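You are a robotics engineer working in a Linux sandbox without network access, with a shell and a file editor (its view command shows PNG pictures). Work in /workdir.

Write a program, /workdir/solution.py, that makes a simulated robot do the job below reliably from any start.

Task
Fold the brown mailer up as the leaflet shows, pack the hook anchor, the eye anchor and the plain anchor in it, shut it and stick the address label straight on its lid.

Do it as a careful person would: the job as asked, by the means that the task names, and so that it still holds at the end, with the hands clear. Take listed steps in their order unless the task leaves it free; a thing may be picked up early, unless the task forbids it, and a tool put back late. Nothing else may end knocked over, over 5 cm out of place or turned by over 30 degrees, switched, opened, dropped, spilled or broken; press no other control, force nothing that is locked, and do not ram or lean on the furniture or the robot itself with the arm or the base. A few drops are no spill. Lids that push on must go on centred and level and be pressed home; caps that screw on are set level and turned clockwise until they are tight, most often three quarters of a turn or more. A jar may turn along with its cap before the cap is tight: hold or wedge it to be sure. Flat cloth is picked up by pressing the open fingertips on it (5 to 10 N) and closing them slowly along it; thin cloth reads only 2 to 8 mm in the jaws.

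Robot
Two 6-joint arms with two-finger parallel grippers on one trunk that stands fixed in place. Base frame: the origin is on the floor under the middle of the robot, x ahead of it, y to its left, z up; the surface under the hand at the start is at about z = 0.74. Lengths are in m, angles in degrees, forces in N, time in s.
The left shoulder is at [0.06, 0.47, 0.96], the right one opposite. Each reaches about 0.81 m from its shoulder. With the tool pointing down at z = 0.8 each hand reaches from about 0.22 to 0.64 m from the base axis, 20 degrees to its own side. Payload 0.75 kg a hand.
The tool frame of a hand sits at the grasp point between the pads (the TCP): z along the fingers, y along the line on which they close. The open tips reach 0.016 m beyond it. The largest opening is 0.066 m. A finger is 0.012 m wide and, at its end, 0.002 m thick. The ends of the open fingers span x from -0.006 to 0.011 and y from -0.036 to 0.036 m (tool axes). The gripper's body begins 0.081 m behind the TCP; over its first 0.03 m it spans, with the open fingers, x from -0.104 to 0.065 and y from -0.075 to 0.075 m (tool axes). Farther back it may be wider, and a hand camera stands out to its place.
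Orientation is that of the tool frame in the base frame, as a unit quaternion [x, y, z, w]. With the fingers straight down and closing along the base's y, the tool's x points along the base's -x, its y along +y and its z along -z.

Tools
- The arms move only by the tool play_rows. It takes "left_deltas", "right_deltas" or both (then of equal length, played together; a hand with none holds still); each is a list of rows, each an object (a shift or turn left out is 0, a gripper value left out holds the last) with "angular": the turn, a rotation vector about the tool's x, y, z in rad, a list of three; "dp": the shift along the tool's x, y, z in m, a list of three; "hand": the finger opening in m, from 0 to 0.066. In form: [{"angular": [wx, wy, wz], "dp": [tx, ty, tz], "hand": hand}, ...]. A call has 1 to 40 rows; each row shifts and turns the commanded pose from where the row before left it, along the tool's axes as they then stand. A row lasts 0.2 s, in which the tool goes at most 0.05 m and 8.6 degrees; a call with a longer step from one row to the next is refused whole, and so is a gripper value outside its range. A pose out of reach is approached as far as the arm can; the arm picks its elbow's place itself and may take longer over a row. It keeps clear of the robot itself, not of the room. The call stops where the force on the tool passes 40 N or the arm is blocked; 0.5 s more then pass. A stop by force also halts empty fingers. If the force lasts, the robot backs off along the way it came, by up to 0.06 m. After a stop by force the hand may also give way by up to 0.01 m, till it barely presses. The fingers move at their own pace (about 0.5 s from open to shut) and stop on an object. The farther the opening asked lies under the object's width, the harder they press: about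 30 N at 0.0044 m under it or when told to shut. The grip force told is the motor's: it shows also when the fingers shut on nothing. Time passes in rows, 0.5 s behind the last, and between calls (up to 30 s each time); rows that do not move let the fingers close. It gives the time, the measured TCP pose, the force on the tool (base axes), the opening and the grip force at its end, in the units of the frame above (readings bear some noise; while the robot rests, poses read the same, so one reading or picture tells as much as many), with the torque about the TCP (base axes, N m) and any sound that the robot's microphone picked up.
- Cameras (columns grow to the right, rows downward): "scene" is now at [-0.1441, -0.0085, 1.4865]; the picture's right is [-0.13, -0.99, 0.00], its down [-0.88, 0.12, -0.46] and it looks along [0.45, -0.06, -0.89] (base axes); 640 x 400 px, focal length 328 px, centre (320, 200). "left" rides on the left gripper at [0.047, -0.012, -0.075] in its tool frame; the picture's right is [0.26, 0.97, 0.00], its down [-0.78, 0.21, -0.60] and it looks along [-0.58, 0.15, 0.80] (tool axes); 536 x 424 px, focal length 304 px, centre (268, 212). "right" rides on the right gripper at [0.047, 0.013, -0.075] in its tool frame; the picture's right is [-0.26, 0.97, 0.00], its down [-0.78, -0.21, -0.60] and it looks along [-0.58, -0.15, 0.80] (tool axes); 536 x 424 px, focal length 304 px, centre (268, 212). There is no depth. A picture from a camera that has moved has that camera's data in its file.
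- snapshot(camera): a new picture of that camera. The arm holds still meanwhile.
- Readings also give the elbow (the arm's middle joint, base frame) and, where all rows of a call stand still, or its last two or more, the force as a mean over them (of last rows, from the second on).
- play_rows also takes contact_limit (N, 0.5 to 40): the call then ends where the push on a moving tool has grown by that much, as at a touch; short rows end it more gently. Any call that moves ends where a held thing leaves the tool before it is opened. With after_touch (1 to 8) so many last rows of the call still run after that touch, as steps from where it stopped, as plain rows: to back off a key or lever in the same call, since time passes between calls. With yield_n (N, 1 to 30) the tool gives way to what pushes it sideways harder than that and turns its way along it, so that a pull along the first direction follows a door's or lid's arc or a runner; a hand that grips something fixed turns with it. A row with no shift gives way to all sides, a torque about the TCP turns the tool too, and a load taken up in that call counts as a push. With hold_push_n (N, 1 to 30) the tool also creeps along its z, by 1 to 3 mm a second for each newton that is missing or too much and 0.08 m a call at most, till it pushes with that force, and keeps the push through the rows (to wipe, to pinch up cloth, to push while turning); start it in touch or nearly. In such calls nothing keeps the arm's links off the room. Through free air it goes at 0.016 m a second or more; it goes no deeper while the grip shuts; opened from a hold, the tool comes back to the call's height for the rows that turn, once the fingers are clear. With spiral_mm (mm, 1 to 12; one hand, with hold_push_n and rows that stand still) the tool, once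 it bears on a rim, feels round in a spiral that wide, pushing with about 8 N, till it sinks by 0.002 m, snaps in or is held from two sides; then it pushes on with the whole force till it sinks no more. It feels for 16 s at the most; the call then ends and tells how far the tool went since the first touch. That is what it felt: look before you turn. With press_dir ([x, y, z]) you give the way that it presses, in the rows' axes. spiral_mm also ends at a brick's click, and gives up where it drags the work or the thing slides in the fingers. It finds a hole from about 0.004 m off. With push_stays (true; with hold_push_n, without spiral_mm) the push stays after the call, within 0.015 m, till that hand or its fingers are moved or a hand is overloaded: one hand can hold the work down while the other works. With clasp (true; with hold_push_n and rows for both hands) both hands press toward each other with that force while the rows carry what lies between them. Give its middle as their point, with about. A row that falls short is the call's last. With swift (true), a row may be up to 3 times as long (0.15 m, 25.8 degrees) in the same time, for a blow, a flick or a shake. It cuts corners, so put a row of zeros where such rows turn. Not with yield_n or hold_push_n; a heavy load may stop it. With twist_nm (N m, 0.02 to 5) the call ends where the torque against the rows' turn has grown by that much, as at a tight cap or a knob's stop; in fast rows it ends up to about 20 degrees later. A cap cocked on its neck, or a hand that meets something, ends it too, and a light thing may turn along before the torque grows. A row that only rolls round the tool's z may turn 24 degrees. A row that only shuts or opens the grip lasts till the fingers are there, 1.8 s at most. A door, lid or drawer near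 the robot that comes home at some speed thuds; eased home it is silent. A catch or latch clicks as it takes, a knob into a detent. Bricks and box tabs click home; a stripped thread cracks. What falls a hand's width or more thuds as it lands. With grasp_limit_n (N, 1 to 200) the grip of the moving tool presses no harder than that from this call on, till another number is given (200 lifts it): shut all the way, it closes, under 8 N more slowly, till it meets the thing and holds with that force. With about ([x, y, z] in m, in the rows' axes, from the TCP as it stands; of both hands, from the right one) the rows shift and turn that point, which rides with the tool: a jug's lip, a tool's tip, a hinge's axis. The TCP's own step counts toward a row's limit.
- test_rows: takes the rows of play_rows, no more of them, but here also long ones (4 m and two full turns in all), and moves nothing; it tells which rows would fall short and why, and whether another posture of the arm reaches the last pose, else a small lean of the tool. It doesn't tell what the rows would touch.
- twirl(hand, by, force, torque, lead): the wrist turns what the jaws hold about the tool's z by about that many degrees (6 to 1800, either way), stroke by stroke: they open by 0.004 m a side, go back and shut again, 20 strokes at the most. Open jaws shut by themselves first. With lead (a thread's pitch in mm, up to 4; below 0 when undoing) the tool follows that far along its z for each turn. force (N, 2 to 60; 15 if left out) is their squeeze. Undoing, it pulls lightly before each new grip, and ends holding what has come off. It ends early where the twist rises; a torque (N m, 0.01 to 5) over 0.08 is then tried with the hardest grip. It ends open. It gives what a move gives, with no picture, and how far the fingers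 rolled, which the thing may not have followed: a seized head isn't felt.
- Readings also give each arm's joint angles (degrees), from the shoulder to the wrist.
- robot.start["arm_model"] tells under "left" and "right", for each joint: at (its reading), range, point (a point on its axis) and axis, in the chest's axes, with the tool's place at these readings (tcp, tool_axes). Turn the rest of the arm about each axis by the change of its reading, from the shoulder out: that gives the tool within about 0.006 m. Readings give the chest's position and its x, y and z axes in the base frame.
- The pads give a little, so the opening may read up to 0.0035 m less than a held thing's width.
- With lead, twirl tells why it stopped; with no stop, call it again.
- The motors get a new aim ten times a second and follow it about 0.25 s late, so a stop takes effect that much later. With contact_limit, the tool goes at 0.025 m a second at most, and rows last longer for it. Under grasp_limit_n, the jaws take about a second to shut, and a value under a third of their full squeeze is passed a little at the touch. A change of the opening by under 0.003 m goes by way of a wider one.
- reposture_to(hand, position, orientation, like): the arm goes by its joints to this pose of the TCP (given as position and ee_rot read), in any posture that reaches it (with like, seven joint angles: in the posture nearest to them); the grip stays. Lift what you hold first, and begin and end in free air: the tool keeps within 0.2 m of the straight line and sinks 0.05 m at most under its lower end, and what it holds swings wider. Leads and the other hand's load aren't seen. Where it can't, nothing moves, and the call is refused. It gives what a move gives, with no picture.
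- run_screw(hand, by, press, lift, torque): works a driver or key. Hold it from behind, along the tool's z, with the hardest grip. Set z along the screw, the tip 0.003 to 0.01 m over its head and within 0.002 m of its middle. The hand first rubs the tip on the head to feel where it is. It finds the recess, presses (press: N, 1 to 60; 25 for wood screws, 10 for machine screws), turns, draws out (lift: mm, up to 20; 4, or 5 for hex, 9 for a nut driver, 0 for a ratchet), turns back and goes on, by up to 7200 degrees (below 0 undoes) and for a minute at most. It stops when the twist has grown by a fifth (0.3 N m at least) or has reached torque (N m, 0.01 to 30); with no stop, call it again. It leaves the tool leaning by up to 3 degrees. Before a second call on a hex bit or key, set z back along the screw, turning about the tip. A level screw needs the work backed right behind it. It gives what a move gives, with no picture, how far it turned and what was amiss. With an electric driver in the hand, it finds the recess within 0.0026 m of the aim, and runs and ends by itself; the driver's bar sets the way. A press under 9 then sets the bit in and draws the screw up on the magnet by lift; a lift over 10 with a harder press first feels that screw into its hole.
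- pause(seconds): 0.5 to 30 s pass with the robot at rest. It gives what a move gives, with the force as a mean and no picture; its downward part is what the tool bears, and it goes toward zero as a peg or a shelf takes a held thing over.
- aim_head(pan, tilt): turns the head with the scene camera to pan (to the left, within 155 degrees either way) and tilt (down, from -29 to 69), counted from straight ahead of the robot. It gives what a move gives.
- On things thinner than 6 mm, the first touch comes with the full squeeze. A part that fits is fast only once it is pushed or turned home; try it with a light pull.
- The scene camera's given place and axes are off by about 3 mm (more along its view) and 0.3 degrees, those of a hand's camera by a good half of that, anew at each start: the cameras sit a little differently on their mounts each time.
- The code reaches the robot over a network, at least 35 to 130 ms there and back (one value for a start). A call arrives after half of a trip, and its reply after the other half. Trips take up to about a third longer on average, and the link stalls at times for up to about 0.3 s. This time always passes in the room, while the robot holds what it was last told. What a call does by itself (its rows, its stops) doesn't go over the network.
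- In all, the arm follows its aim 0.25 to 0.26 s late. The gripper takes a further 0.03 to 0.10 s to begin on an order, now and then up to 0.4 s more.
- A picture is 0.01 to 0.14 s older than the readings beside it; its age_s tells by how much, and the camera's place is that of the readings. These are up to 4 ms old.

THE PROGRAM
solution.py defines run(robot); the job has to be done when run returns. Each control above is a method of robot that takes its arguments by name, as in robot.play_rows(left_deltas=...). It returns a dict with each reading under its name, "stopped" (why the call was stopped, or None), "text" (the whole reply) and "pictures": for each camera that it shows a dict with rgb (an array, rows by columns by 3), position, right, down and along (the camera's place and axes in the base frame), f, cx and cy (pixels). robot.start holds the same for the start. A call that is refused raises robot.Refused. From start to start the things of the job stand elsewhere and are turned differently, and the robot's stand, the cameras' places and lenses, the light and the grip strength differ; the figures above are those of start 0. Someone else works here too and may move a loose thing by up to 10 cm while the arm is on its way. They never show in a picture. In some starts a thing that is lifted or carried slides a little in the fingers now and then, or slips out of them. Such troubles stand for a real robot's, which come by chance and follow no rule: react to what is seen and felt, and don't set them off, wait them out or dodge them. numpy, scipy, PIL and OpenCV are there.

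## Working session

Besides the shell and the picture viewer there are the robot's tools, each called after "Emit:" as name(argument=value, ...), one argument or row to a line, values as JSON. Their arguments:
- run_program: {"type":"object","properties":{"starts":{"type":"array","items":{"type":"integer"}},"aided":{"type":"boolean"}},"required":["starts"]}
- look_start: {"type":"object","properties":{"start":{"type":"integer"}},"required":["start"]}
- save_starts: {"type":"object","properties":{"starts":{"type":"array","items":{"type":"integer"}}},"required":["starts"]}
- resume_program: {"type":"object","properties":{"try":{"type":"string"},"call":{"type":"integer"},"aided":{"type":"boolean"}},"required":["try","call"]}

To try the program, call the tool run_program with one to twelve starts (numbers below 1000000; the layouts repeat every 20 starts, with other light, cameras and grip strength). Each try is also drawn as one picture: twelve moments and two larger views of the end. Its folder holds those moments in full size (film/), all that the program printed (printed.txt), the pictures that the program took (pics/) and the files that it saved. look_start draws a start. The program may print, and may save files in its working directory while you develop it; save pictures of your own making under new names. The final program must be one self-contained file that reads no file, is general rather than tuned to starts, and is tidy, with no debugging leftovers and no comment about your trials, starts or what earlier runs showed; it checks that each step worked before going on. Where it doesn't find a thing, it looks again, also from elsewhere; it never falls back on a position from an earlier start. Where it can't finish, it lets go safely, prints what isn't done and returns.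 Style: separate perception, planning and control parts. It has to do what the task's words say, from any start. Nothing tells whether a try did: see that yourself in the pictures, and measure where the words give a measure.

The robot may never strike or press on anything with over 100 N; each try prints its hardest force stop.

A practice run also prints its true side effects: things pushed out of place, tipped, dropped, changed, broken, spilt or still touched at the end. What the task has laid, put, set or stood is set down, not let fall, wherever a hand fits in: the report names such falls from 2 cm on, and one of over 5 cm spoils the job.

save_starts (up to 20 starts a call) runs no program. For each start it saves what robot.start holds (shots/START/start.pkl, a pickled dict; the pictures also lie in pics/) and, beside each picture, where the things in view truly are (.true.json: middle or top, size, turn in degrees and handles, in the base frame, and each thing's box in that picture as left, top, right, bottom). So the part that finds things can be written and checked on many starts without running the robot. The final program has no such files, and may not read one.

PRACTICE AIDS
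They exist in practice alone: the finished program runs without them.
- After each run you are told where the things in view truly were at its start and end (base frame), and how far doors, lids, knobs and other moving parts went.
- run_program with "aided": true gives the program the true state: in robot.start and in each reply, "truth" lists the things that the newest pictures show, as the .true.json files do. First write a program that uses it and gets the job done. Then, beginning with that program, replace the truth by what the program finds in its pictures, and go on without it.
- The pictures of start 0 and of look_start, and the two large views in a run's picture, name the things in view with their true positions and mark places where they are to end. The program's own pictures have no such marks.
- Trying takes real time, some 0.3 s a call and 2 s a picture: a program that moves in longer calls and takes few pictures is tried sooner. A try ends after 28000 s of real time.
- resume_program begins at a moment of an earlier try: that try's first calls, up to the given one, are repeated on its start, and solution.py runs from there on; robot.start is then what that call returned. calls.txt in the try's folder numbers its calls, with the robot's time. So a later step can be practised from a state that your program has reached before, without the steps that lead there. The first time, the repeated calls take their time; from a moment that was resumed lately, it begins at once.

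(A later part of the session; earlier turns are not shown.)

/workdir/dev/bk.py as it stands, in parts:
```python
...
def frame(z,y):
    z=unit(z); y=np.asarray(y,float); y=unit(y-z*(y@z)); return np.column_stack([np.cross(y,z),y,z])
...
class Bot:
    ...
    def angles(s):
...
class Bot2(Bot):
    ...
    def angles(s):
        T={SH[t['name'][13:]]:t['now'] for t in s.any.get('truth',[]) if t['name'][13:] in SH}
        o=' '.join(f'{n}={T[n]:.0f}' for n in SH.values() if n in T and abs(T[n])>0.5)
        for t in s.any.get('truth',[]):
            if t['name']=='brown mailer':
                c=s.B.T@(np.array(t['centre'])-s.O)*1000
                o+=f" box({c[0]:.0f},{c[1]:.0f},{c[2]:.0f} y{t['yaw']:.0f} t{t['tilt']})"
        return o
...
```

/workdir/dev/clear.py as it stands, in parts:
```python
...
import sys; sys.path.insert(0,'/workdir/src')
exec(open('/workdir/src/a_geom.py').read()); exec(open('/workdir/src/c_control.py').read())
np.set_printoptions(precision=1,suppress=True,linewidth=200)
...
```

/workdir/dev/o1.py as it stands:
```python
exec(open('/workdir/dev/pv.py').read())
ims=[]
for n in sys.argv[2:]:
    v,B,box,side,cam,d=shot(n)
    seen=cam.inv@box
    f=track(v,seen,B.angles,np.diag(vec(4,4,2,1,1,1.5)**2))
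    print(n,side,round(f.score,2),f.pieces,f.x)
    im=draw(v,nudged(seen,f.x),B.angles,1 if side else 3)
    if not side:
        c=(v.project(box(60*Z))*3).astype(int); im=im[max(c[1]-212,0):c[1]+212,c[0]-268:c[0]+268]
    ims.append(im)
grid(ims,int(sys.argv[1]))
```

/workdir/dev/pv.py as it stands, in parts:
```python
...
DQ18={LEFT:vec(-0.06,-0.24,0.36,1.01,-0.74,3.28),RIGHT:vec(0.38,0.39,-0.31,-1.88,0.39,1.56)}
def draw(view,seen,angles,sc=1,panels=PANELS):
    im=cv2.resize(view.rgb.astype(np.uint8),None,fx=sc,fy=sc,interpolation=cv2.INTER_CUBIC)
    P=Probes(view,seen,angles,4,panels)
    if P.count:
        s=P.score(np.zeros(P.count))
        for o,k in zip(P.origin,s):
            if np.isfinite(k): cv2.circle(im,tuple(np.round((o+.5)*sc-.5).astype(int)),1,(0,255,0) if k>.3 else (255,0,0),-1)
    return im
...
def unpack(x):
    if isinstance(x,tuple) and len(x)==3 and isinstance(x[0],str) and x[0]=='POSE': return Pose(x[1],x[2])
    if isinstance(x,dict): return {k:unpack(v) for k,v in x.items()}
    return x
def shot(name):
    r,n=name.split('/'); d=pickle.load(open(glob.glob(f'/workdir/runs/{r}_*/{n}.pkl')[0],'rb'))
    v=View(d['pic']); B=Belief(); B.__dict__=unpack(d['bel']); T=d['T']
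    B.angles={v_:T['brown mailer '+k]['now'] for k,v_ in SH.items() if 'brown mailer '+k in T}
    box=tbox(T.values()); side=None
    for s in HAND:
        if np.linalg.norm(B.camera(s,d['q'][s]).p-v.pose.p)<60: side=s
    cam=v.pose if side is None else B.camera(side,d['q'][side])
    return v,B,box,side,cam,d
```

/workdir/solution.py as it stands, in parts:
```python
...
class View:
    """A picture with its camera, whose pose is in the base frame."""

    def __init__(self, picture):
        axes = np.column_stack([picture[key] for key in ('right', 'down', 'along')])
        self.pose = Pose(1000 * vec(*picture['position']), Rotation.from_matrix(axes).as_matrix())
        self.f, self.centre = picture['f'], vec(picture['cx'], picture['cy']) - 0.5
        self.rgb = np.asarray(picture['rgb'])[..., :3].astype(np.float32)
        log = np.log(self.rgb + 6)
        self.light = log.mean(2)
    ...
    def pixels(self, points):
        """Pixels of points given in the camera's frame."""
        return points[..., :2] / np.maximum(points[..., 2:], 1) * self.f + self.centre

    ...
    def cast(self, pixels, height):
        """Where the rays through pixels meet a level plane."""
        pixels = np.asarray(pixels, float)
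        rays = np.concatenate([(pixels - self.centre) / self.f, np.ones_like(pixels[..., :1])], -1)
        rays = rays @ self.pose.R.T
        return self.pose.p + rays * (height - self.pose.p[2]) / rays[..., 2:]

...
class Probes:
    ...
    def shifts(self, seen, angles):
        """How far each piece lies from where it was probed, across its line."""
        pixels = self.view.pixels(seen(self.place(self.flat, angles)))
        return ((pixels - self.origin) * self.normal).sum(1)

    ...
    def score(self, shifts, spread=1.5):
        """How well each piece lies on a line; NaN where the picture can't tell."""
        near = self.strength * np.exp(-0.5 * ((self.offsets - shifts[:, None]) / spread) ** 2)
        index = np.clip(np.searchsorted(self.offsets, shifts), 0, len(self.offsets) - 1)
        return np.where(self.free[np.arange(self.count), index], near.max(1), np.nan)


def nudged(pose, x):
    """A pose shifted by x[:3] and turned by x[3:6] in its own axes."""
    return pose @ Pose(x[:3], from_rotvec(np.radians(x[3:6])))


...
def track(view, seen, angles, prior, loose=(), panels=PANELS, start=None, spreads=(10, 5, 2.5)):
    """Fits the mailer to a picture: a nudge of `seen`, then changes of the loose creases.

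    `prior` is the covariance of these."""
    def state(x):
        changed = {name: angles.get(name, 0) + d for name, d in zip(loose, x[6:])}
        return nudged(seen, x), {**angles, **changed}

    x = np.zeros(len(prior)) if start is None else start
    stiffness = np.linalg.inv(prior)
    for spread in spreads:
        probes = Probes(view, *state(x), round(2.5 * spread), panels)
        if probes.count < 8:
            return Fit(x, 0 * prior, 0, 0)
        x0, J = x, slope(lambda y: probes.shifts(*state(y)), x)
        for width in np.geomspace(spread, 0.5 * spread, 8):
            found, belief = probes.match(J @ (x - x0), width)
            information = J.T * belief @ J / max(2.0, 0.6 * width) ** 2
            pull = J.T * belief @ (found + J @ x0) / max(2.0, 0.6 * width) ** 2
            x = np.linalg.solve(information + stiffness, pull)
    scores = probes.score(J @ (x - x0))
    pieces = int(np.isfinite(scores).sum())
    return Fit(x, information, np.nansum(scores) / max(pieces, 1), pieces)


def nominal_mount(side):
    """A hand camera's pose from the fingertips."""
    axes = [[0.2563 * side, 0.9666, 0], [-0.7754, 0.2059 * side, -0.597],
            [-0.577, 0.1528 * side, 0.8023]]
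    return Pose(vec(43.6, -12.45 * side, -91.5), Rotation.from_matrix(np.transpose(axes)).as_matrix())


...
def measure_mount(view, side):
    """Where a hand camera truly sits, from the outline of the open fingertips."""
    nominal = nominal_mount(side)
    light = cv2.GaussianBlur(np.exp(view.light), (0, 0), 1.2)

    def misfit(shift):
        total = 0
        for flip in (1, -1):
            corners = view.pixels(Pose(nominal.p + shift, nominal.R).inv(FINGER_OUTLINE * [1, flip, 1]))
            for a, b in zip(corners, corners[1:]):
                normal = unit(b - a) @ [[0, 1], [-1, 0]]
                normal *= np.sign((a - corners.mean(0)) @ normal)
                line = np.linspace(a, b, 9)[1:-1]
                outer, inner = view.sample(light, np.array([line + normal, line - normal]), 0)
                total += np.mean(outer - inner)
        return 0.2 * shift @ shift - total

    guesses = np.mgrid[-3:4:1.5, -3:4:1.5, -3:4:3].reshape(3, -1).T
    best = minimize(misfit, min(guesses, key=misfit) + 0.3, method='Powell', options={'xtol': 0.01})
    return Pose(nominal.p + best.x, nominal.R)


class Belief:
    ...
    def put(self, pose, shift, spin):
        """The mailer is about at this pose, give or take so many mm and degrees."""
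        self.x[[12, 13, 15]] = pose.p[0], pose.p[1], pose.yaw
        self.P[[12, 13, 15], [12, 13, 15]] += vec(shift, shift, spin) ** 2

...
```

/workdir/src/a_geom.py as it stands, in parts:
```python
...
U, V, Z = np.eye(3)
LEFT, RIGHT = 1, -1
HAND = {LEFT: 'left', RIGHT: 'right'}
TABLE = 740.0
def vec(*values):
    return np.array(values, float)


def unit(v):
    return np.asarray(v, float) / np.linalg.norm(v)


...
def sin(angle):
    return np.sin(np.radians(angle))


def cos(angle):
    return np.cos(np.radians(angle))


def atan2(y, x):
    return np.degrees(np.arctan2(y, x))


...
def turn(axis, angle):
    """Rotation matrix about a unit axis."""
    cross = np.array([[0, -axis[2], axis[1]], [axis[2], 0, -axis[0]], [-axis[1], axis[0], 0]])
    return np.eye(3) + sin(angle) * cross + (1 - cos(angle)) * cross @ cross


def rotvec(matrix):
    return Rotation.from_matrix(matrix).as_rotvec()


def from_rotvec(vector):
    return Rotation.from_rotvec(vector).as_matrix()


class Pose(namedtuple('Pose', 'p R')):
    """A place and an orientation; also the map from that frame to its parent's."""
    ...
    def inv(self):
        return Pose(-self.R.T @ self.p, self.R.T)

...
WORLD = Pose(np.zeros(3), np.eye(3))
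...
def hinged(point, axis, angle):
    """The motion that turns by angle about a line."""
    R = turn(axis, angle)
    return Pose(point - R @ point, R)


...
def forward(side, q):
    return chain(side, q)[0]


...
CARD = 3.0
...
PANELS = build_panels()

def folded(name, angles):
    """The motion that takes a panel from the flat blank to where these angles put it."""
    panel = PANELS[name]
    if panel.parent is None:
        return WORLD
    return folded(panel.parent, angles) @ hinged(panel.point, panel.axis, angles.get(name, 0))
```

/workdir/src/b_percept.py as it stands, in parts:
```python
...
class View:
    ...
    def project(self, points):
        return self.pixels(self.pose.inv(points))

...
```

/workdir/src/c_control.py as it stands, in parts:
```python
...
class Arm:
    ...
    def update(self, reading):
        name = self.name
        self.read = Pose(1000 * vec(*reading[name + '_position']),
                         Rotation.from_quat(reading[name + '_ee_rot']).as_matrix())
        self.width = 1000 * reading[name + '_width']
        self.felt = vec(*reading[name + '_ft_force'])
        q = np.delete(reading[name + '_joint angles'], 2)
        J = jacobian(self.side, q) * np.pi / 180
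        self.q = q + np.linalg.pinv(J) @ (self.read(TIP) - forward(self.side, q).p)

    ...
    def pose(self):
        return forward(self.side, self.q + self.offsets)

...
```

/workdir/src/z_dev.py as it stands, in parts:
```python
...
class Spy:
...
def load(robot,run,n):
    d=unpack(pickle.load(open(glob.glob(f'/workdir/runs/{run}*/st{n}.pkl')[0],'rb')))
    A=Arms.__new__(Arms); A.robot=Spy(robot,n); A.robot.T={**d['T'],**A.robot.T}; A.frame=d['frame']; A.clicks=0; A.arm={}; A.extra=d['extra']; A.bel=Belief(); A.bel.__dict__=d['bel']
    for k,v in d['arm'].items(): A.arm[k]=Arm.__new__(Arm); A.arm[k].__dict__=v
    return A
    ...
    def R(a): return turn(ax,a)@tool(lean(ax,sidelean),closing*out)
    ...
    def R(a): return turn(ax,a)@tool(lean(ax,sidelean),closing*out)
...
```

View /workdir/v/a.png

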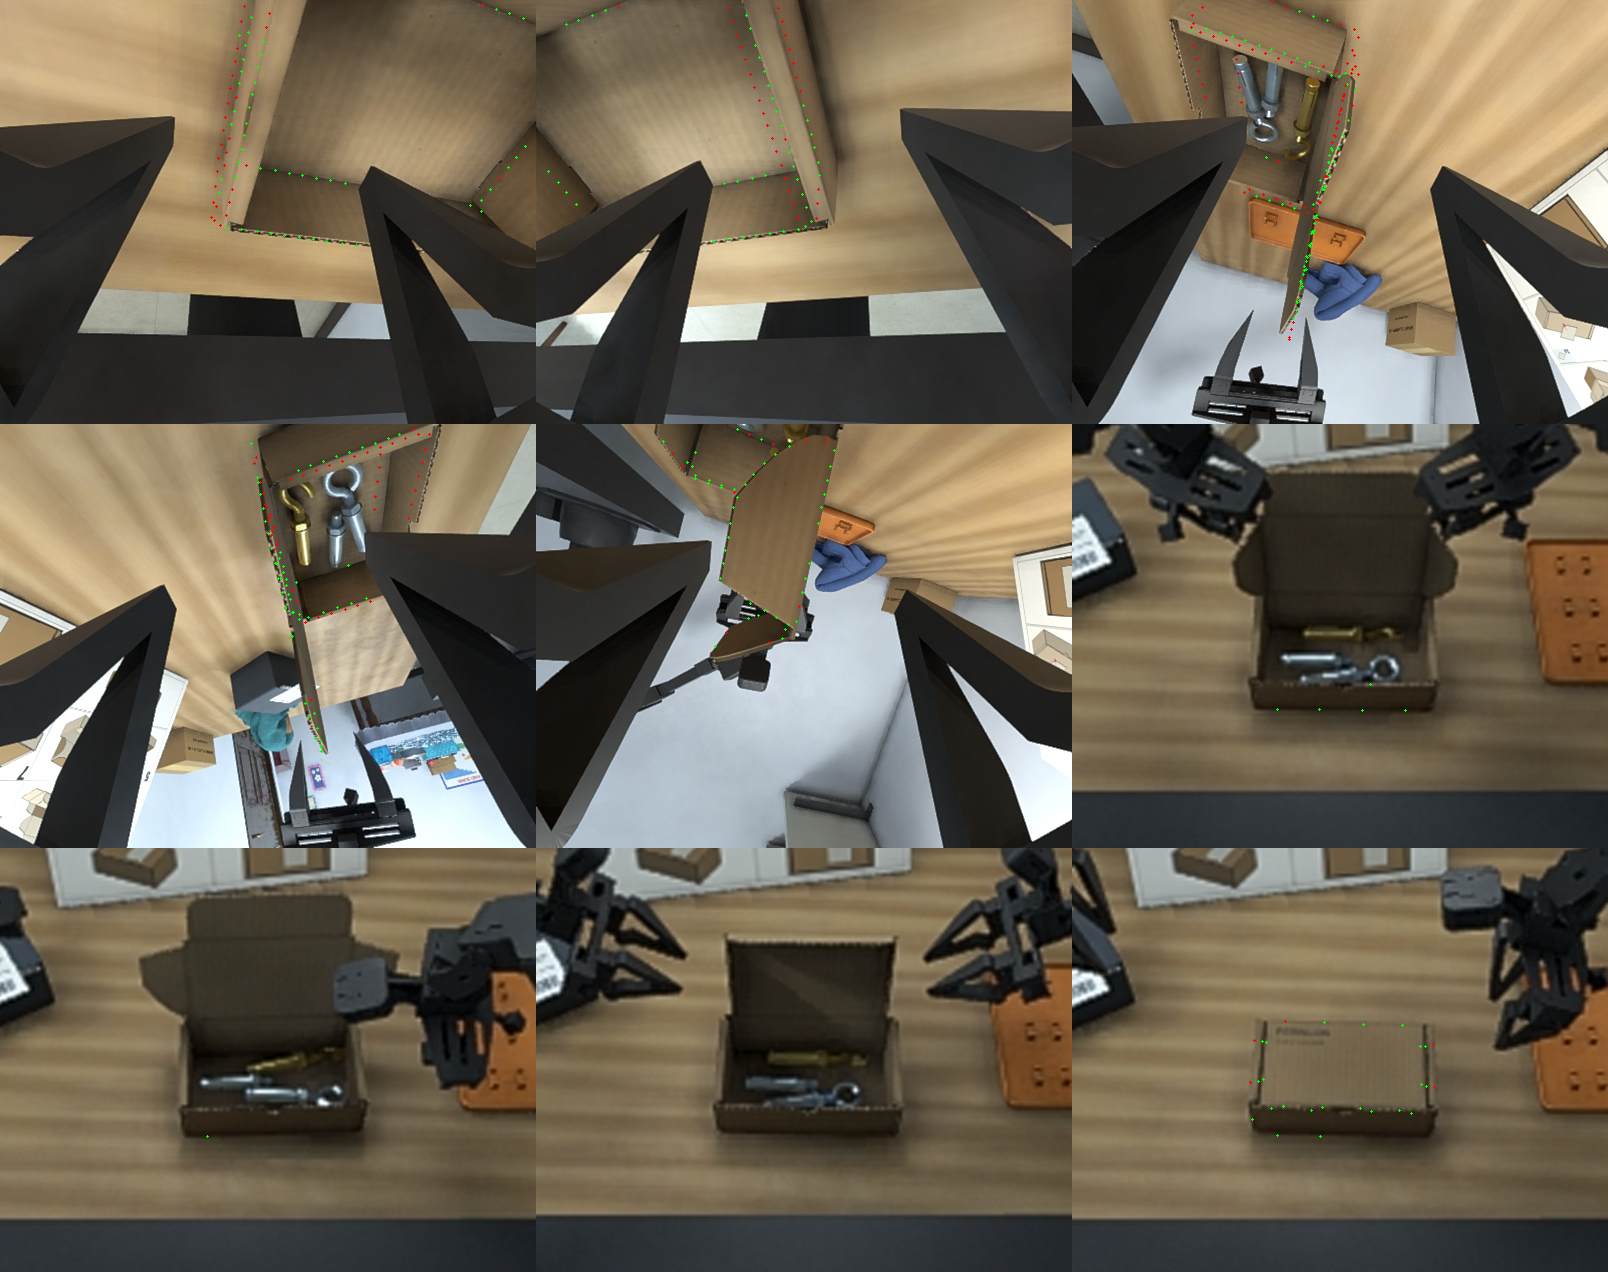

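```bash
cd /workdir && cat > dev/lay.py <<'E'
exec(open('/workdir/dev/pv.py').read())
def things(n):
    d={}
    for f in glob.glob(f'/workdir/shots/{n}/pics/*.true.json'):
        t=json.load(open(f)); t=t if isinstance(t,list) else t.get('things',t)
        d.update({x['name']:x for x in t})
    return d
def start(n): return pickle.load(open(f'/workdir/shots/{n}/start.pkl','rb'))
E
python3 - <<'E'
exec(open('/workdir/dev/lay.py').read())
for n in range(20):
    d=things(n)
    print(n,[tuple((1000*vec(*d[k]['size'])).round()) for k in ('brown mailer','hook anchor','plain anchor','address label') if k in d][0], 'tray',[(d[k]['centre'][:2],d[k]['yaw']) for k in ['orange sample tray'] if k in d],[(k[0],*(1000*vec(*d[k]['centre'][:2])).round().astype(int).tolist(),d[k]['yaw']) for k in ('hook anchor','eye anchor','plain anchor') if k in d])
print(things(19)['label feeder'],things(19)['orange sample tray'],things(19)['hook anchor'],things(19)['address label'],sep='\n')
for n in ('045/v188','049/v226','045/packed','050/wings2','050/shut'):
    v,B,box,side,cam,d=shot(n); print(n,{k:round(a) for k,a in B.angles.items()})
    dark=v.rgb.max(2)<75; print(np.percentile(v.warmth[dark],[5,25,50,75,90,97]).round(2)*100)
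v,B,box,side,cam,d=shot('045/packed')
for p in ((57,0,120),(-57,0,30),(0,0,3),(-120,0,0),(-260,0,90)):
    x,y=v.project(box(p)).astype(int); print(p,v.rgb[y,x],v.warmth[y,x])
E
```

```text
0 (np.float64(196.0), np.float64(113.0), np.float64(3.0)) tray [([0.462, -0.315], -90.0)] [('h', 398, -319, -89.0), ('e', 463, -319, -90.0), ('p', 529, -300, -90.0)]
1 (np.float64(196.0), np.float64(113.0), np.float64(3.0)) tray [([0.41, -0.365], -90.0)] [('h', 346, -369, -90.0), ('e', 411, -369, -90.0), ('p', 477, -350, -90.0)]
2 (np.float64(196.0), np.float64(113.0), np.float64(3.0)) tray [([0.406, -0.355], -84.0)] [('h', 342, -365, -84.0), ('e', 407, -358, -84.0), ('p', 470, -332, -84.0)]
3 (np.float64(196.0), np.float64(113.0), np.float64(3.0)) tray [([0.517, -0.342], -99.0)] [('h', 452, -336, -99.0), ('e', 517, -345, -99.0), ('p', 585, -337, -99.0)]
4 (np.float64(196.0), np.float64(113.0), np.float64(3.0)) tray [([0.41, -0.365], -90.0)] [('h', 346, -369, -90.0), ('e', 411, -369, -90.0), ('p', 477, -350, -90.0)]
5 (np.float64(196.0), np.float64(113.0), np.float64(3.0)) tray [([0.313, -0.451], -176.0)] [('h', 305, -387, -176.0), ('e', 309, -452, -176.0), ('p', 333, -517, -176.0)]
6 (np.float64(196.0), np.float64(113.0), np.float64(3.0)) tray [([0.46, -0.315], -90.0)] [('h', 396, -319, -90.0), ('e', 461, -319, -90.0), ('p', 527, -300, -90.0)]
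7 (np.float64(196.0), np.float64(113.0), np.float64(3.0)) tray [] [('h', 396, -319, -90.0), ('e', 461, -319, -90.0), ('p', 527, -300, -90.0)]
8 (np.float64(196.0), np.float64(113.0), np.float64(3.0)) tray [] [('h', 396, -369, -90.0), ('e', 461, -369, -90.0), ('p', 527, -350, -90.0)]
9 (np.float64(196.0), np.float64(113.0), np.float64(3.0)) tray [] [('h', 396, -319, -90.0), ('e', 461, -319, -90.0), ('p', 527, -300, -90.0)]
10 (np.float64(196.0), np.float64(113.0), np.float64(3.0)) tray [([0.409, -0.365], -88.0)] [('h', 344, -371, -88.0), ('e', 409, -369, -88.0), ('p', 475, -348, -88.0)]
11 (np.float64(196.0), np.float64(113.0), np.float64(3.0)) tray [([0.46, -0.315], -90.0)] [('h', 396, -319, -90.0), ('e', 461, -319, -90.0), ('p', 527, -300, -90.0)]
12 (np.float64(196.0), np.float64(113.0), np.float64(3.0)) tray [] [('h', 396, -319, -90.0), ('e', 461, -319, -90.0), ('p', 527, -300, -90.0)]
13 (np.float64(196.0), np.float64(113.0), np.float64(3.0)) tray [([0.46, -0.315], -90.0)] [('h', 396, -319, -90.0), ('e', 461, -319, -90.0), ('p', 527, -300, -90.0)]
14 (np.float64(196.0), np.float64(113.0), np.float64(3.0)) tray [([0.41, -0.365], -90.0)] [('h', 346, -369, -90.0), ('e', 411, -369, -90.0), ('p', 477, -350, -90.0)]
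15 (np.float64(196.0), np.float64(113.0), np.float64(3.0)) tray [([0.447, -0.367], -89.0)] [('h', 382, -371, -89.0), ('e', 447, -370, -89.0), ('p', 513, -351, -89.0)]
16 (np.float64(196.0), np.float64(113.0), np.float64(3.0)) tray [] [('h', 628, -264, 100.0), ('e', 564, -275, 100.0), ('p', 502, -305, 100.0)]
17 (np.float64(196.0), np.float64(113.0), np.float64(3.0)) tray [([0.482, -0.314], -93.0)] [('h', 418, -313, -93.0), ('e', 482, -317, -94.0), ('p', 549, -302, -93.0)]
18 (np.float64(196.0), np.float64(113.0), np.float64(3.0)) tray [] [('h', 396, -319, -90.0), ('e', 461, -319, -90.0), ('p', 527, -300, -90.0)]
19 (np.float64(196.0), np.float64(113.0), np.float64(3.0)) tray [([0.41, -0.315], -90.0)] [('h', 346, -319, -90.0), ('e', 411, -319, -90.0), ('p', 477, -300, -90.0)]
{'name': 'label feeder', 'centre': [0.473, 0.26, 0.777], 'size': [0.12, 0.118, 0.075], 'yaw': -91.0, 'tilt': 0, 'foot_top_z': [0.74, 0.815], 'box': [349, 175, 518, 306]}
{'name': 'orange sample tray', 'centre': [0.41, -0.315, 0.748], 'size': [0.17, 0.215, 0.016], 'yaw': -90.0, 'tilt': 0, 'foot_top_z': [0.74, 0.756]}
{'name': 'hook anchor', 'centre': [0.346, -0.319, 0.755], 'size': [0.116, 0.038, 0.021], 'yaw': -90.0, 'tilt': 8, 'foot_top_z': [0.736, 0.773]}
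{'name': 'address label', 'centre': [0.43, 0.26, 0.815], 'size': [0.055, 0.08, 0.0], 'yaw': -91.0, 'tilt': 0, 'foot_top_z': [0.815, 0.816], 'box': [416, 189, 516, 256]}
045/v188 {'front': 87, 'back': 84, 'lid': 0, 'flap': 0, ('ear', -1, 1): 90, ('ear', -1, -1): 90, ('ear', 1, 1): 90, ('ear', 1, -1): 90, ('outer', 1): 90, ('outer', -1): 90, ('top', 1): 79, ('top', -1): 79, ('inner', 1): 100, ('inner', -1): 100, ('wing', 1): -5, ('wing', -1): 1}
[ 0.  4.  8. 13. 28. 46.]
049/v226 {'front': 87, 'back': 84, 'lid': 0, 'flap': 0, ('ear', -1, 1): 90, ('ear', -1, -1): 90, ('ear', 1, 1): 89, ('ear', 1, -1): 89, ('outer', 1): 90, ('outer', -1): 90, ('top', 1): 84, ('top', -1): 85, ('inner', 1): 95, ('inner', -1): 95, ('wing', 1): -5, ('wing', -1): 1}
[-6.  0.  4.  9. 25. 43.]
045/packed {'front': 87, 'back': 84, 'lid': 0, 'flap': 0, ('ear', -1, 1): 90, ('ear', -1, -1): 90, ('ear', 1, 1): 89, ('ear', 1, -1): 90, ('outer', 1): 90, ('outer', -1): 90, ('top', 1): 86, ('top', -1): 87, ('inner', 1): 93, ('inner', -1): 92, ('wing', 1): -5, ('wing', -1): 1}
[-26. -22. -19. -16.  -4.  33.]
050/wings2 {'front': 87, 'back': 84, 'lid': -1, 'flap': 60, ('ear', -1, 1): 90, ('ear', -1, -1): 90, ('ear', 1, 1): 89, ('ear', 1, -1): 89, ('outer', 1): 90, ('outer', -1): 90, ('top', 1): 84, ('top', -1): 85, ('inner', 1): 95, ('inner', -1): 95, ('wing', 1): 99, ('wing', -1): 99}
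[-27. -22. -19. -16.   0.  37.]
050/shut {'front': 86, 'back': 91, 'lid': 91, 'flap': 88, ('ear', -1, 1): 90, ('ear', -1, -1): 90, ('ear', 1, 1): 89, ('ear', 1, -1): 89, ('outer', 1): 90, ('outer', -1): 90, ('top', 1): 84, ('top', -1): 84, ('inner', 1): 95, ('inner', -1): 95, ('wing', 1): 99, ('wing', -1): 99}
[-27. -22. -19. -16. -11.  19.]
(57, 0, 120) [54. 49. 37.] 0.33314443
(-57, 0, 30) [39. 30. 19.] 0.5877867
(0, 0, 3) [233. 246. 250.] -0.068713665
(-120, 0, 0) [129. 115.  88.] 0.36197996
(-260, 0, 90) [46. 51. 54.] -0.14310098
```

```bash
cd /workdir && mkdir -p old && cp -r src old/src1 && cat > src/b_percept.py <<'E'


# ======================================================================================
# Perception: pictures, and the mailer in them
# ======================================================================================

class View:
    """A picture with its camera, whose pose is in the base frame."""

    def __init__(self, picture):
        axes = np.column_stack([picture[key] for key in ('right', 'down', 'along')])
        self.pose = Pose(1000 * vec(*picture['position']), Rotation.from_matrix(axes).as_matrix())
        self.f, self.centre = picture['f'], vec(picture['cx'], picture['cy']) - 0.5
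        self.rgb = np.asarray(picture['rgb'])[..., :3].astype(np.float32)
        log = np.log(self.rgb + 6)
        self.light = log.mean(2)
        self.warmth = log[..., 0] - log[..., 2]
        smooth, tint = (cv2.GaussianBlur(x, (0, 0), 1) for x in (self.rgb, self.warmth))
        dark = smooth.max(2) < 75
        black = dark & (tint < np.percentile(tint[dark], 35) + 0.3) if dark.any() else dark
        black = cv2.morphologyEx(black.astype(np.uint8), cv2.MORPH_OPEN, np.ones((4, 4)))
        self.robot = cv2.dilate(black, np.ones((7, 7))).astype(np.float32)

    def pixels(self, points):
        """Pixels of points given in the camera's frame."""
        return points[..., :2] / np.maximum(points[..., 2:], 1) * self.f + self.centre

    def project(self, points):
        return self.pixels(self.pose.inv(points))

    def rays(self, pixels):
        pixels = np.asarray(pixels, float)
        rays = np.concatenate([(pixels - self.centre) / self.f, np.ones_like(pixels[..., :1])], -1)
        return rays @ self.pose.R.T

    def cast(self, pixels, height):
        """Where the rays through pixels meet a level plane."""
        rays = self.rays(pixels)
        return self.pose.p + rays * (height - self.pose.p[2]) / rays[..., 2:]

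    @staticmethod
    def sample(image, pixels, outside=np.nan):
        flat = pixels.reshape(len(pixels), -1, 2).astype(np.float32)
        values = cv2.remap(image, flat[..., 0], flat[..., 1], cv2.INTER_LINEAR,
                           borderValue=(outside,) * 4)
        return values.reshape(pixels.shape[:-1] + image.shape[2:])


def build_marks():
    """The lines of each panel: (start, end, whether it is the panel's crease)."""
    marks = {name: [] for name in PANELS}
    for name, panel in PANELS.items():
        creases = [other for key, other in PANELS.items() if name in (key, other.parent)
                   and other.parent is not None]
        outline = np.c_[panel.outline, np.full(len(panel.outline), CARD / 2)]
        if np.cross(outline, np.roll(outline, -1, 0))[:, 2].sum() < 0:
            outline = outline[::-1]
        for a, b in zip(outline, np.roll(outline, -1, 0)):
            on = [c for c in creases
                  if np.abs(np.cross(np.array([a, b]) - c.point, c.axis)).max() < 0.1]
            if not on or on[0] is panel:
                marks[name].append((a, b, bool(on)))
    return marks


MARKS = build_marks()
NAMES = list(PANELS)


def within(outline, points, margin):
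    """Which points lie inside a convex outline, or within margin of it."""
    hull = cv2.convexHull(outline.astype(np.float32))[:, 0]
    sides = np.roll(hull, -1, 0) - hull
    normals = sides[:, ::-1] * [1, -1] / np.linalg.norm(sides, axis=1, keepdims=True)
    return ((points[:, None, :2] - hull) * normals).sum(2).max(1) < margin


class Sketch:
    """Short pieces of the mailer's lines that a camera sees; `seen` is the mailer's pose
    in the camera's frame."""

    def __init__(self, view, seen, angles, panels=NAMES):
        self.pitch = np.clip(7000 / np.linalg.norm(seen.p), 8, 14)
        eye, places = seen.inv.p, fold(angles)
        rows = [row for name in panels for mark in MARKS[name]
                for row in self.cut(view, seen @ places[name], name, angles.get(name, 0), *mark)]
        self.count = len(rows)
        if rows:
            self.owner, self.beside, self.flat, self.along, self.scored = map(np.array, zip(*rows))
            shown = ~self.hidden(self.place(self.flat, angles), eye, places)
            for key in ('owner', 'beside', 'flat', 'along', 'scored'):
                setattr(self, key, getattr(self, key)[shown])
            self.count = int(shown.sum())

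    def cut(self, view, seen, name, angle, a, b, crease):
        """The pieces of one line, moved out to where it shows on the thick card."""
        along, sight = unit(b - a), seen.inv.p - (a + b) / 2
        outward, offset = np.cross(along, Z), np.sign(sight[2]) * Z
        if crease and angle > 12:
            inside = turn(PANELS[name].axis, -angle / 2) @ Z
            hollow = min(sight[2], sight @ turn(PANELS[name].axis, -angle) @ Z) > 0
            offset = inside / max(cos(angle / 2), 0.5) if hollow else -1.2 * inside
        elif abs(sight[2]) < 0.08 * np.linalg.norm(sight) and sight @ outward < 0:
            return []
        dense = np.linspace(a, b, int(np.linalg.norm(b - a)) + 2) + CARD / 2 * offset
        local = seen(dense)
        pixels = view.pixels(local)
        walked = np.r_[0, np.cumsum(np.linalg.norm(np.diff(pixels, axis=0), axis=1))]
        count = min(round(walked[-1] / self.pitch), len(dense))
        middles = np.searchsorted(walked, (np.arange(count) + 0.5) * walked[-1] / max(count, 1))
        beside = NAMES.index(PANELS[name].parent if crease else name)
        return [(NAMES.index(name), beside, dense[i], along, crease and angle <= 12)
                for i in np.unique(middles)
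                if local[i, 2] > 30 and (np.abs(pixels[i] / view.centre - 1) < 1).all()]

    def hidden(self, points, eye, places):
        result = np.zeros(len(points), bool)
        for index, name in enumerate(NAMES):
            p, e = (places[name].inv(x) - CARD / 2 * Z for x in (points, eye))
            crosses = (p[:, 2] * e[2] < 0) & (self.owner != index) & (self.beside != index)
            p = p[crosses]
            result[crosses] |= within(PANELS[name].outline,
                                      p + (e - p) * p[:, 2:] / (p[:, 2:] - e[2]), 1.5)
        return result

    def place(self, flat, angles):
        points, places = np.empty_like(flat), fold(angles)
        for index in np.unique(self.owner):
            points[self.owner == index] = places[NAMES[index]](flat[self.owner == index])
        return points


def saturated(x):
    return x ** 2 / (1 + x ** 2)


class Probes(Sketch):
    """A sketch with the lines that the picture shows within `reach` pixels of each piece."""

    MOST_LINES = 10

    def __init__(self, view, seen, angles, reach, panels=NAMES):
        super().__init__(view, seen, angles, panels)
        self.view = view
        if not self.count:
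            return

        def pixels(flat):
            return view.pixels(seen(self.place(flat, angles)))

        self.origin = pixels(self.flat)
        tangent = pixels(self.flat + 0.5 * self.along) - self.origin
        tangent /= np.linalg.norm(tangent, axis=1, keepdims=True)
        self.normal = tangent @ [[0, 1], [-1, 0]]
        outward = pixels(self.flat + np.cross(self.along, Z)) - self.origin
        self.normal *= np.where((outward * self.normal).sum(1) < 0, -1, 1)[:, None]
        rim = pixels(self.flat * [1, 1, -1] + CARD * Z) - self.origin
        shows_rim = ((rim * self.normal).sum(1) > 1.5) & (self.owner == self.beside)
        self.noise = np.hypot(0.8, 0.6 * view.f / seen(self.place(self.flat, angles))[:, 2])
        self.across = np.arange(-reach - 6, reach + 6.1, 0.5)
        grid = (self.origin[:, None, None] + self.across[:, None, None] * self.normal[:, None, None]
                + np.linspace(-0.43, 0.43, 7)[:, None] * self.pitch * tangent[:, None, None])
        self.free = ndimage.minimum_filter1d(view.sample(view.robot, grid, 1).max(2) < 0.5, 5, 1)
        strength = self.respond(grid, shows_rim) * self.free
        best = np.argsort(-strength, 1)[:, :self.MOST_LINES]
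        self.offsets, self.strength = self.across[best], np.take_along_axis(strength, best, 1)

    def respond(self, grid, shows_rim):
        """0 to 1 across each piece: how much it looks like a scored line, or like an edge."""
        light, warmth = (self.view.sample(image, grid, 0).mean(2)
                         for image in (self.view.light, self.view.warmth))
        scale = self.pitch / 14
        line = (ndimage.gaussian_filter1d(light, 7 * scale, 1)
                - ndimage.gaussian_filter1d(light, 2 * scale, 1))
        step, tint = (ndimage.gaussian_filter1d(x, 2.2 * scale, 1, order=1) for x in (light, warmth))
        step = np.where(shows_rim[:, None] & (step > 0), 0, step)
        raw = np.where(self.scored[:, None], line / 0.02, np.hypot(step / 0.012, tint / 0.010))
        return ((raw == ndimage.maximum_filter1d(raw, 5, 1)) & (raw > 0.3)) * saturated(raw)

    def shifts(self, seen, angles):
        """How far each piece lies from where it was probed, across its line."""
        pixels = self.view.pixels(seen(self.place(self.flat, angles)))
        return ((pixels - self.origin) * self.normal).sum(1)

    def nearness(self, shifts, spread):
        return self.strength * np.exp(-0.5 * ((self.offsets - shifts[..., None]) / spread[:, None]) ** 2)

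    def scores(self, shifts):
        """How well each piece lies on a line; NaN where the picture can't tell."""
        index = np.clip(np.searchsorted(self.across, shifts), 0, len(self.across) - 1)
        return np.where(self.free[np.arange(self.count), index],
                        self.nearness(shifts, 1.2 * self.noise).max(-1), np.nan)


def nudged(pose, x):
    """A pose shifted by x[:3] and turned by x[3:6] in its own axes."""
    return pose @ Pose(x[:3], from_rotvec(np.radians(x[3:6])))


def slope(function, x, h=0.01):
    base = function(x)
    return np.column_stack([(function(x + h * e) - base) / h for e in np.eye(len(x))])


CHANCE = 0.3        # the score of a piece that lies anywhere
Fit = namedtuple('Fit', 'x information score pieces merit')


def track(view, seen, angles, prior, loose=(), panels=NAMES):
    """Fits the mailer to a picture: a nudge of `seen`, then changes of the loose creases.

    `prior` is the covariance of these. Many guesses drawn from it are let settle on the
    lines near them; the best one is probed anew."""
    def state(x):
        changed = {name: angles.get(name, 0) + d for name, d in zip(loose, x[6:])}
        return nudged(seen, x), {**angles, **changed}

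    x, stiffness, random = np.zeros(len(prior)), np.linalg.inv(prior), np.random.default_rng(0)
    for reach, count, share in ((60, 150, 1.2), (20, 40, 0.3), (6, 1, 0)):
        probes = Probes(view, *state(x), reach, panels)
        if probes.count < 6:
            return Fit(x, 0 * prior, 0, 0, 0)
        J = slope(lambda y: probes.shifts(*state(y)), x)
        guesses = x + random.multivariate_normal(0 * x, share ** 2 * prior, count)
        guesses[0] = x
        for blur in np.geomspace(reach / 7, 0.3, 9):
            spread = np.hypot(blur, probes.noise)
            near = probes.nearness((guesses - x) @ J.T, spread)
            total = near.sum(2)
            aim = (near * probes.offsets).sum(2) / np.maximum(total, 1e-9) + J @ x
            weighted = J.T * (total / (total + 0.15) / (1.3 * spread) ** 2)[:, None]
            information = weighted @ J
            guesses = np.linalg.solve(information + stiffness, weighted @ aim[..., None])[..., 0]
        scores = probes.scores((guesses - x) @ J.T)
        merits = np.nansum(scores - CHANCE, 1) - 0.4 * (guesses @ stiffness * guesses).sum(1)
        best = np.argmax(merits)
        x = guesses[best]
    pieces = int(np.isfinite(scores[best]).sum())
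    return Fit(x, information[best], np.nansum(scores[best]) / max(pieces, 1), pieces, merits[best])


def line_maps(view, count):
    """For `count` directions, how near each pixel is to a line that runs that way."""
    maps = []
    y, x = np.mgrid[-7:8, -7:8]
    for angle in np.arange(count) * 180 / count:
        along, across = x * cos(angle) + y * sin(angle), y * cos(angle) - x * sin(angle)
        narrow, wide = (np.exp(-(along / 3) ** 2 / 2 - (across / s) ** 2 / 2) for s in (0.7, 2))
        narrow, wide = narrow / narrow.sum(), wide / wide.sum()
        line = cv2.filter2D(view.light, -1, wide - narrow)
        step = cv2.filter2D(view.light, -1, narrow * across)
        maps.append(saturated(np.hypot(np.maximum(line, 0) / 0.015, step / 0.025)))
    maps = np.array(maps)
    maps = np.maximum(maps - maps.mean(0), 0)
    maps = [cv2.GaussianBlur(cv2.dilate(m, np.ones((3, 3))), (0, 0), 0.8) for m in maps]
    return [(m - cv2.GaussianBlur(m, (0, 0), 6)) * (1 - view.robot) for m in maps]


def sweep(view, around, angles, reach, spin, count=5):
    """The likeliest places of the mailer within `reach` mm and `spin` degrees of one."""
    maps, rated = line_maps(view, 12), []
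    shifts = np.mgrid[-reach:reach + 1:6, -reach:reach + 1:6, 0:1].reshape(3, -1).T
    for yaw in np.arange(-spin, spin + 1, 4):
        place = around @ Pose(0 * Z, turn(Z, yaw))
        sketch = Sketch(view, view.pose.inv @ place, angles)
        points = place(sketch.place(sketch.flat, angles))
        tangent = (view.project(place(sketch.place(sketch.flat + sketch.along, angles)))
                   - view.project(points))
        ways = np.round(atan2(tangent[:, 1], tangent[:, 0]) / 180 * len(maps)) % len(maps)
        total = sum(view.sample(maps[int(way)], view.project(shifts[:, None] + points[ways == way]),
                                0).sum(1) for way in np.unique(ways))
        rated.append((total.max(), Pose(place.p + shifts[np.argmax(total)], place.R)))
    return [place for _, place in sorted(rated, key=lambda item: -item[0])[:count]]


def nominal_mount(side):
    """A hand camera's pose from the fingertips."""
    axes = [[0.2563 * side, 0.9666, 0], [-0.7754, 0.2059 * side, -0.597],
            [-0.577, 0.1528 * side, 0.8023]]
    return Pose(vec(43.6, -12.45 * side, -91.5), Rotation.from_matrix(np.transpose(axes)).as_matrix())


FINGER_OUTLINE = np.array([[6.8, 40.4, -11.5], [5.1, 32.9, 0.5], [-4.95, 32.6, -0.2],
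                           [-9.65, 33.95, -12.2]])


def measure_mount(view, side):
    """Where a hand camera truly sits, from the outline of the open fingertips."""
    nominal = nominal_mount(side)
    light = cv2.GaussianBlur(np.exp(view.light), (0, 0), 1.2)

    def misfit(shift):
        total = 0
        for flip in (1, -1):
            corners = view.pixels(Pose(nominal.p + shift, nominal.R).inv(FINGER_OUTLINE * [1, flip, 1]))
            for a, b in zip(corners, corners[1:]):
                normal = unit(b - a) @ [[0, 1], [-1, 0]]
                normal *= np.sign((a - corners.mean(0)) @ normal)
                line = np.linspace(a, b, 9)[1:-1]
                outer, inner = view.sample(light, np.array([line + normal, line - normal]), 0)
                total += np.mean(outer - inner)
        return 0.2 * shift @ shift - total

    guesses = np.mgrid[-3:4:1.5, -3:4:1.5, -3:4:3].reshape(3, -1).T
    best = minimize(misfit, min(guesses, key=misfit) + 0.3, method='Powell', options={'xtol': 0.01})
    return Pose(nominal.p + best.x, nominal.R)


class Belief:
    """A Kalman filter over both arms' joint offsets, the mailer's place (x, y, z, yaw) and
    the error of the scene camera's pose; and the angles of the mailer's creases."""

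    OFFSETS = {LEFT: slice(0, 6), RIGHT: slice(6, 12), SCENE: slice(16, 22)}

    def __init__(self):
        self.x = np.r_[np.zeros(14), TABLE, np.zeros(7)]
        self.P = np.diag(np.r_[[0.6, 0.6, 0.6, 2.5, 2, 3] * 2, 0, 0, 2, 0, 3, 3, 5, [0.3] * 3] ** 2)
        self.mount = {side: nominal_mount(side) for side in HAND}
        self.angles = {}

    def offsets(self, side):
        return self.x[self.OFFSETS[side]].copy()

    @staticmethod
    def place_of(x):
        return Pose(x[12:15].copy(), turn(Z, x[15]))

    @property
    def place(self):
        return self.place_of(self.x)

    def put(self, pose, shift, spin):
        """The mailer is about at this pose, give or take so many mm and degrees."""
        self.x[[12, 13, 15]] = pose.p[0], pose.p[1], pose.yaw
        self.P[[12, 13, 15], [12, 13, 15]] += vec(shift, shift, spin) ** 2

    def doubt(self, shift, spin):
        self.put(self.place, shift, spin)

    def camera(self, side, reading, x=None):
        """A camera's true pose, from its arm's joint angles or the scene camera's read pose."""
        offsets = (self.x if x is None else x)[self.OFFSETS[side]]
        if side == SCENE:
            return nudged(reading, offsets)
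        return forward(side, reading + offsets) @ self.mount[side]

    def see(self, view, side, reading, loose=None, panels=NAMES):
        """Takes in a picture if the mailer is found in it.

        `loose` maps creases whose angles are to be measured to their doubt in degrees."""
        loose, P = loose or {}, self.P.copy()
        if side != SCENE:
            joints = np.arange(len(P))[self.OFFSETS[side]]
            P[joints, joints] += vec(0.05, 0.06, 0.06, 0.15, 0.12, 0.15) ** 2
        seen = self.camera(side, reading).inv @ self.place

        def nudge(x):
            change = seen.inv @ self.camera(side, reading, x).inv @ self.place_of(x)
            return np.r_[change.p, np.degrees(rotvec(change.R))]

        H = slope(nudge, self.x)
        prior = np.diag(np.r_[np.zeros(6), list(loose.values())] ** 2)
        prior[:6, :6] = H @ P @ H.T + np.diag([0.1] * 3 + [0.01] * 3)
        fit = track(view, seen, self.angles, prior, list(loose), panels)
        if found(fit):
            gain = P @ H.T @ np.linalg.inv(prior[:6, :6])
            after = np.linalg.inv(np.linalg.inv(prior) + fit.information)
            self.x = self.x + gain @ fit.x[:6]
            self.P = P - gain @ (prior - after)[:6, :6] @ gain.T
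            for name, change in zip(loose, fit.x[6:]):
                self.angles[name] = self.angles.get(name, 0) + change
        return fit


def found(fit):
    return fit.score > 0.45 and fit.merit > 5
E
python3 - <<'E'
import re
p='/workdir/src/a_geom.py'; s=open(p).read()
s=s.replace("LEFT, RIGHT = 1, -1\n","LEFT, RIGHT, SCENE = 1, -1, 0\n")
i=s.index('def folded(')
s=s[:i]+'''def fold(angles):
    """For each panel, the motion from the flat blank to where these angles put it."""
    places = {}
    for name, panel in PANELS.items():
        places[name] = (places.get(panel.parent, WORLD)
                        @ hinged(panel.point, panel.axis, angles.get(name, 0)))
    return places


def folded(name, angles):
    return fold(angles)[name]
'''
open(p,'w').write(s)
p='/workdir/dev/pv.py'; s=open(p).read()
s=s.replace("s=P.score(np.zeros(P.count))","s=P.scores(np.zeros(P.count))").replace("panels=PANELS","panels=NAMES")
s=s.replace("B.__dict__=unpack(d['bel']);","o=unpack(d['bel']); n_=len(o['x']); B.x[:n_]=o['x']; B.P[:n_,:n_]=o['P']; B.mount=o['mount'];")
open(p,'w').write(s)
E
time python3 dev/o1.py 3 045/v188 045/v189 049/v226 049/v227 050/w2left 049/wings1 045/packed 050/wings2 050/shut
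```

```text
045/v188 1 0.71 83 [ 0.1 -4.  -1.7 -0.2 -1.2  1.2]
045/v189 -1 0.78 76 [-2.1 -2.7 -1.9  0.8 -0.8 -0.1]
049/v226 1 0.75 108 [ 1.1 -0.6  1.1  0.4  0.3 -0.3]
049/v227 -1 0.79 93 [ 1.2 -7.6 -1.1 -0.6 -0.   0.4]
050/w2left 1 0.75 56 [ 1.1 -2.9  0.4  0.6  0.1 -0.5]
049/wings1 None 0.82 65 [ 1.  -2.2  0.2  0.1 -0.  -0.4]
045/packed None 0.82 66 [ 1.4 -1.7  0.9 -0.1 -0.3 -0. ]
050/wings2 None 0.81 70 [ 0.7 -2.3 -0.2  0.2 -0.1 -0.2]
050/shut None 0.78 49 [-0.3 -2.3  0.2  0.1 -0.4  0.2]
real	0m9.479s
user	0m8.322s
sys	0m0.625s
```

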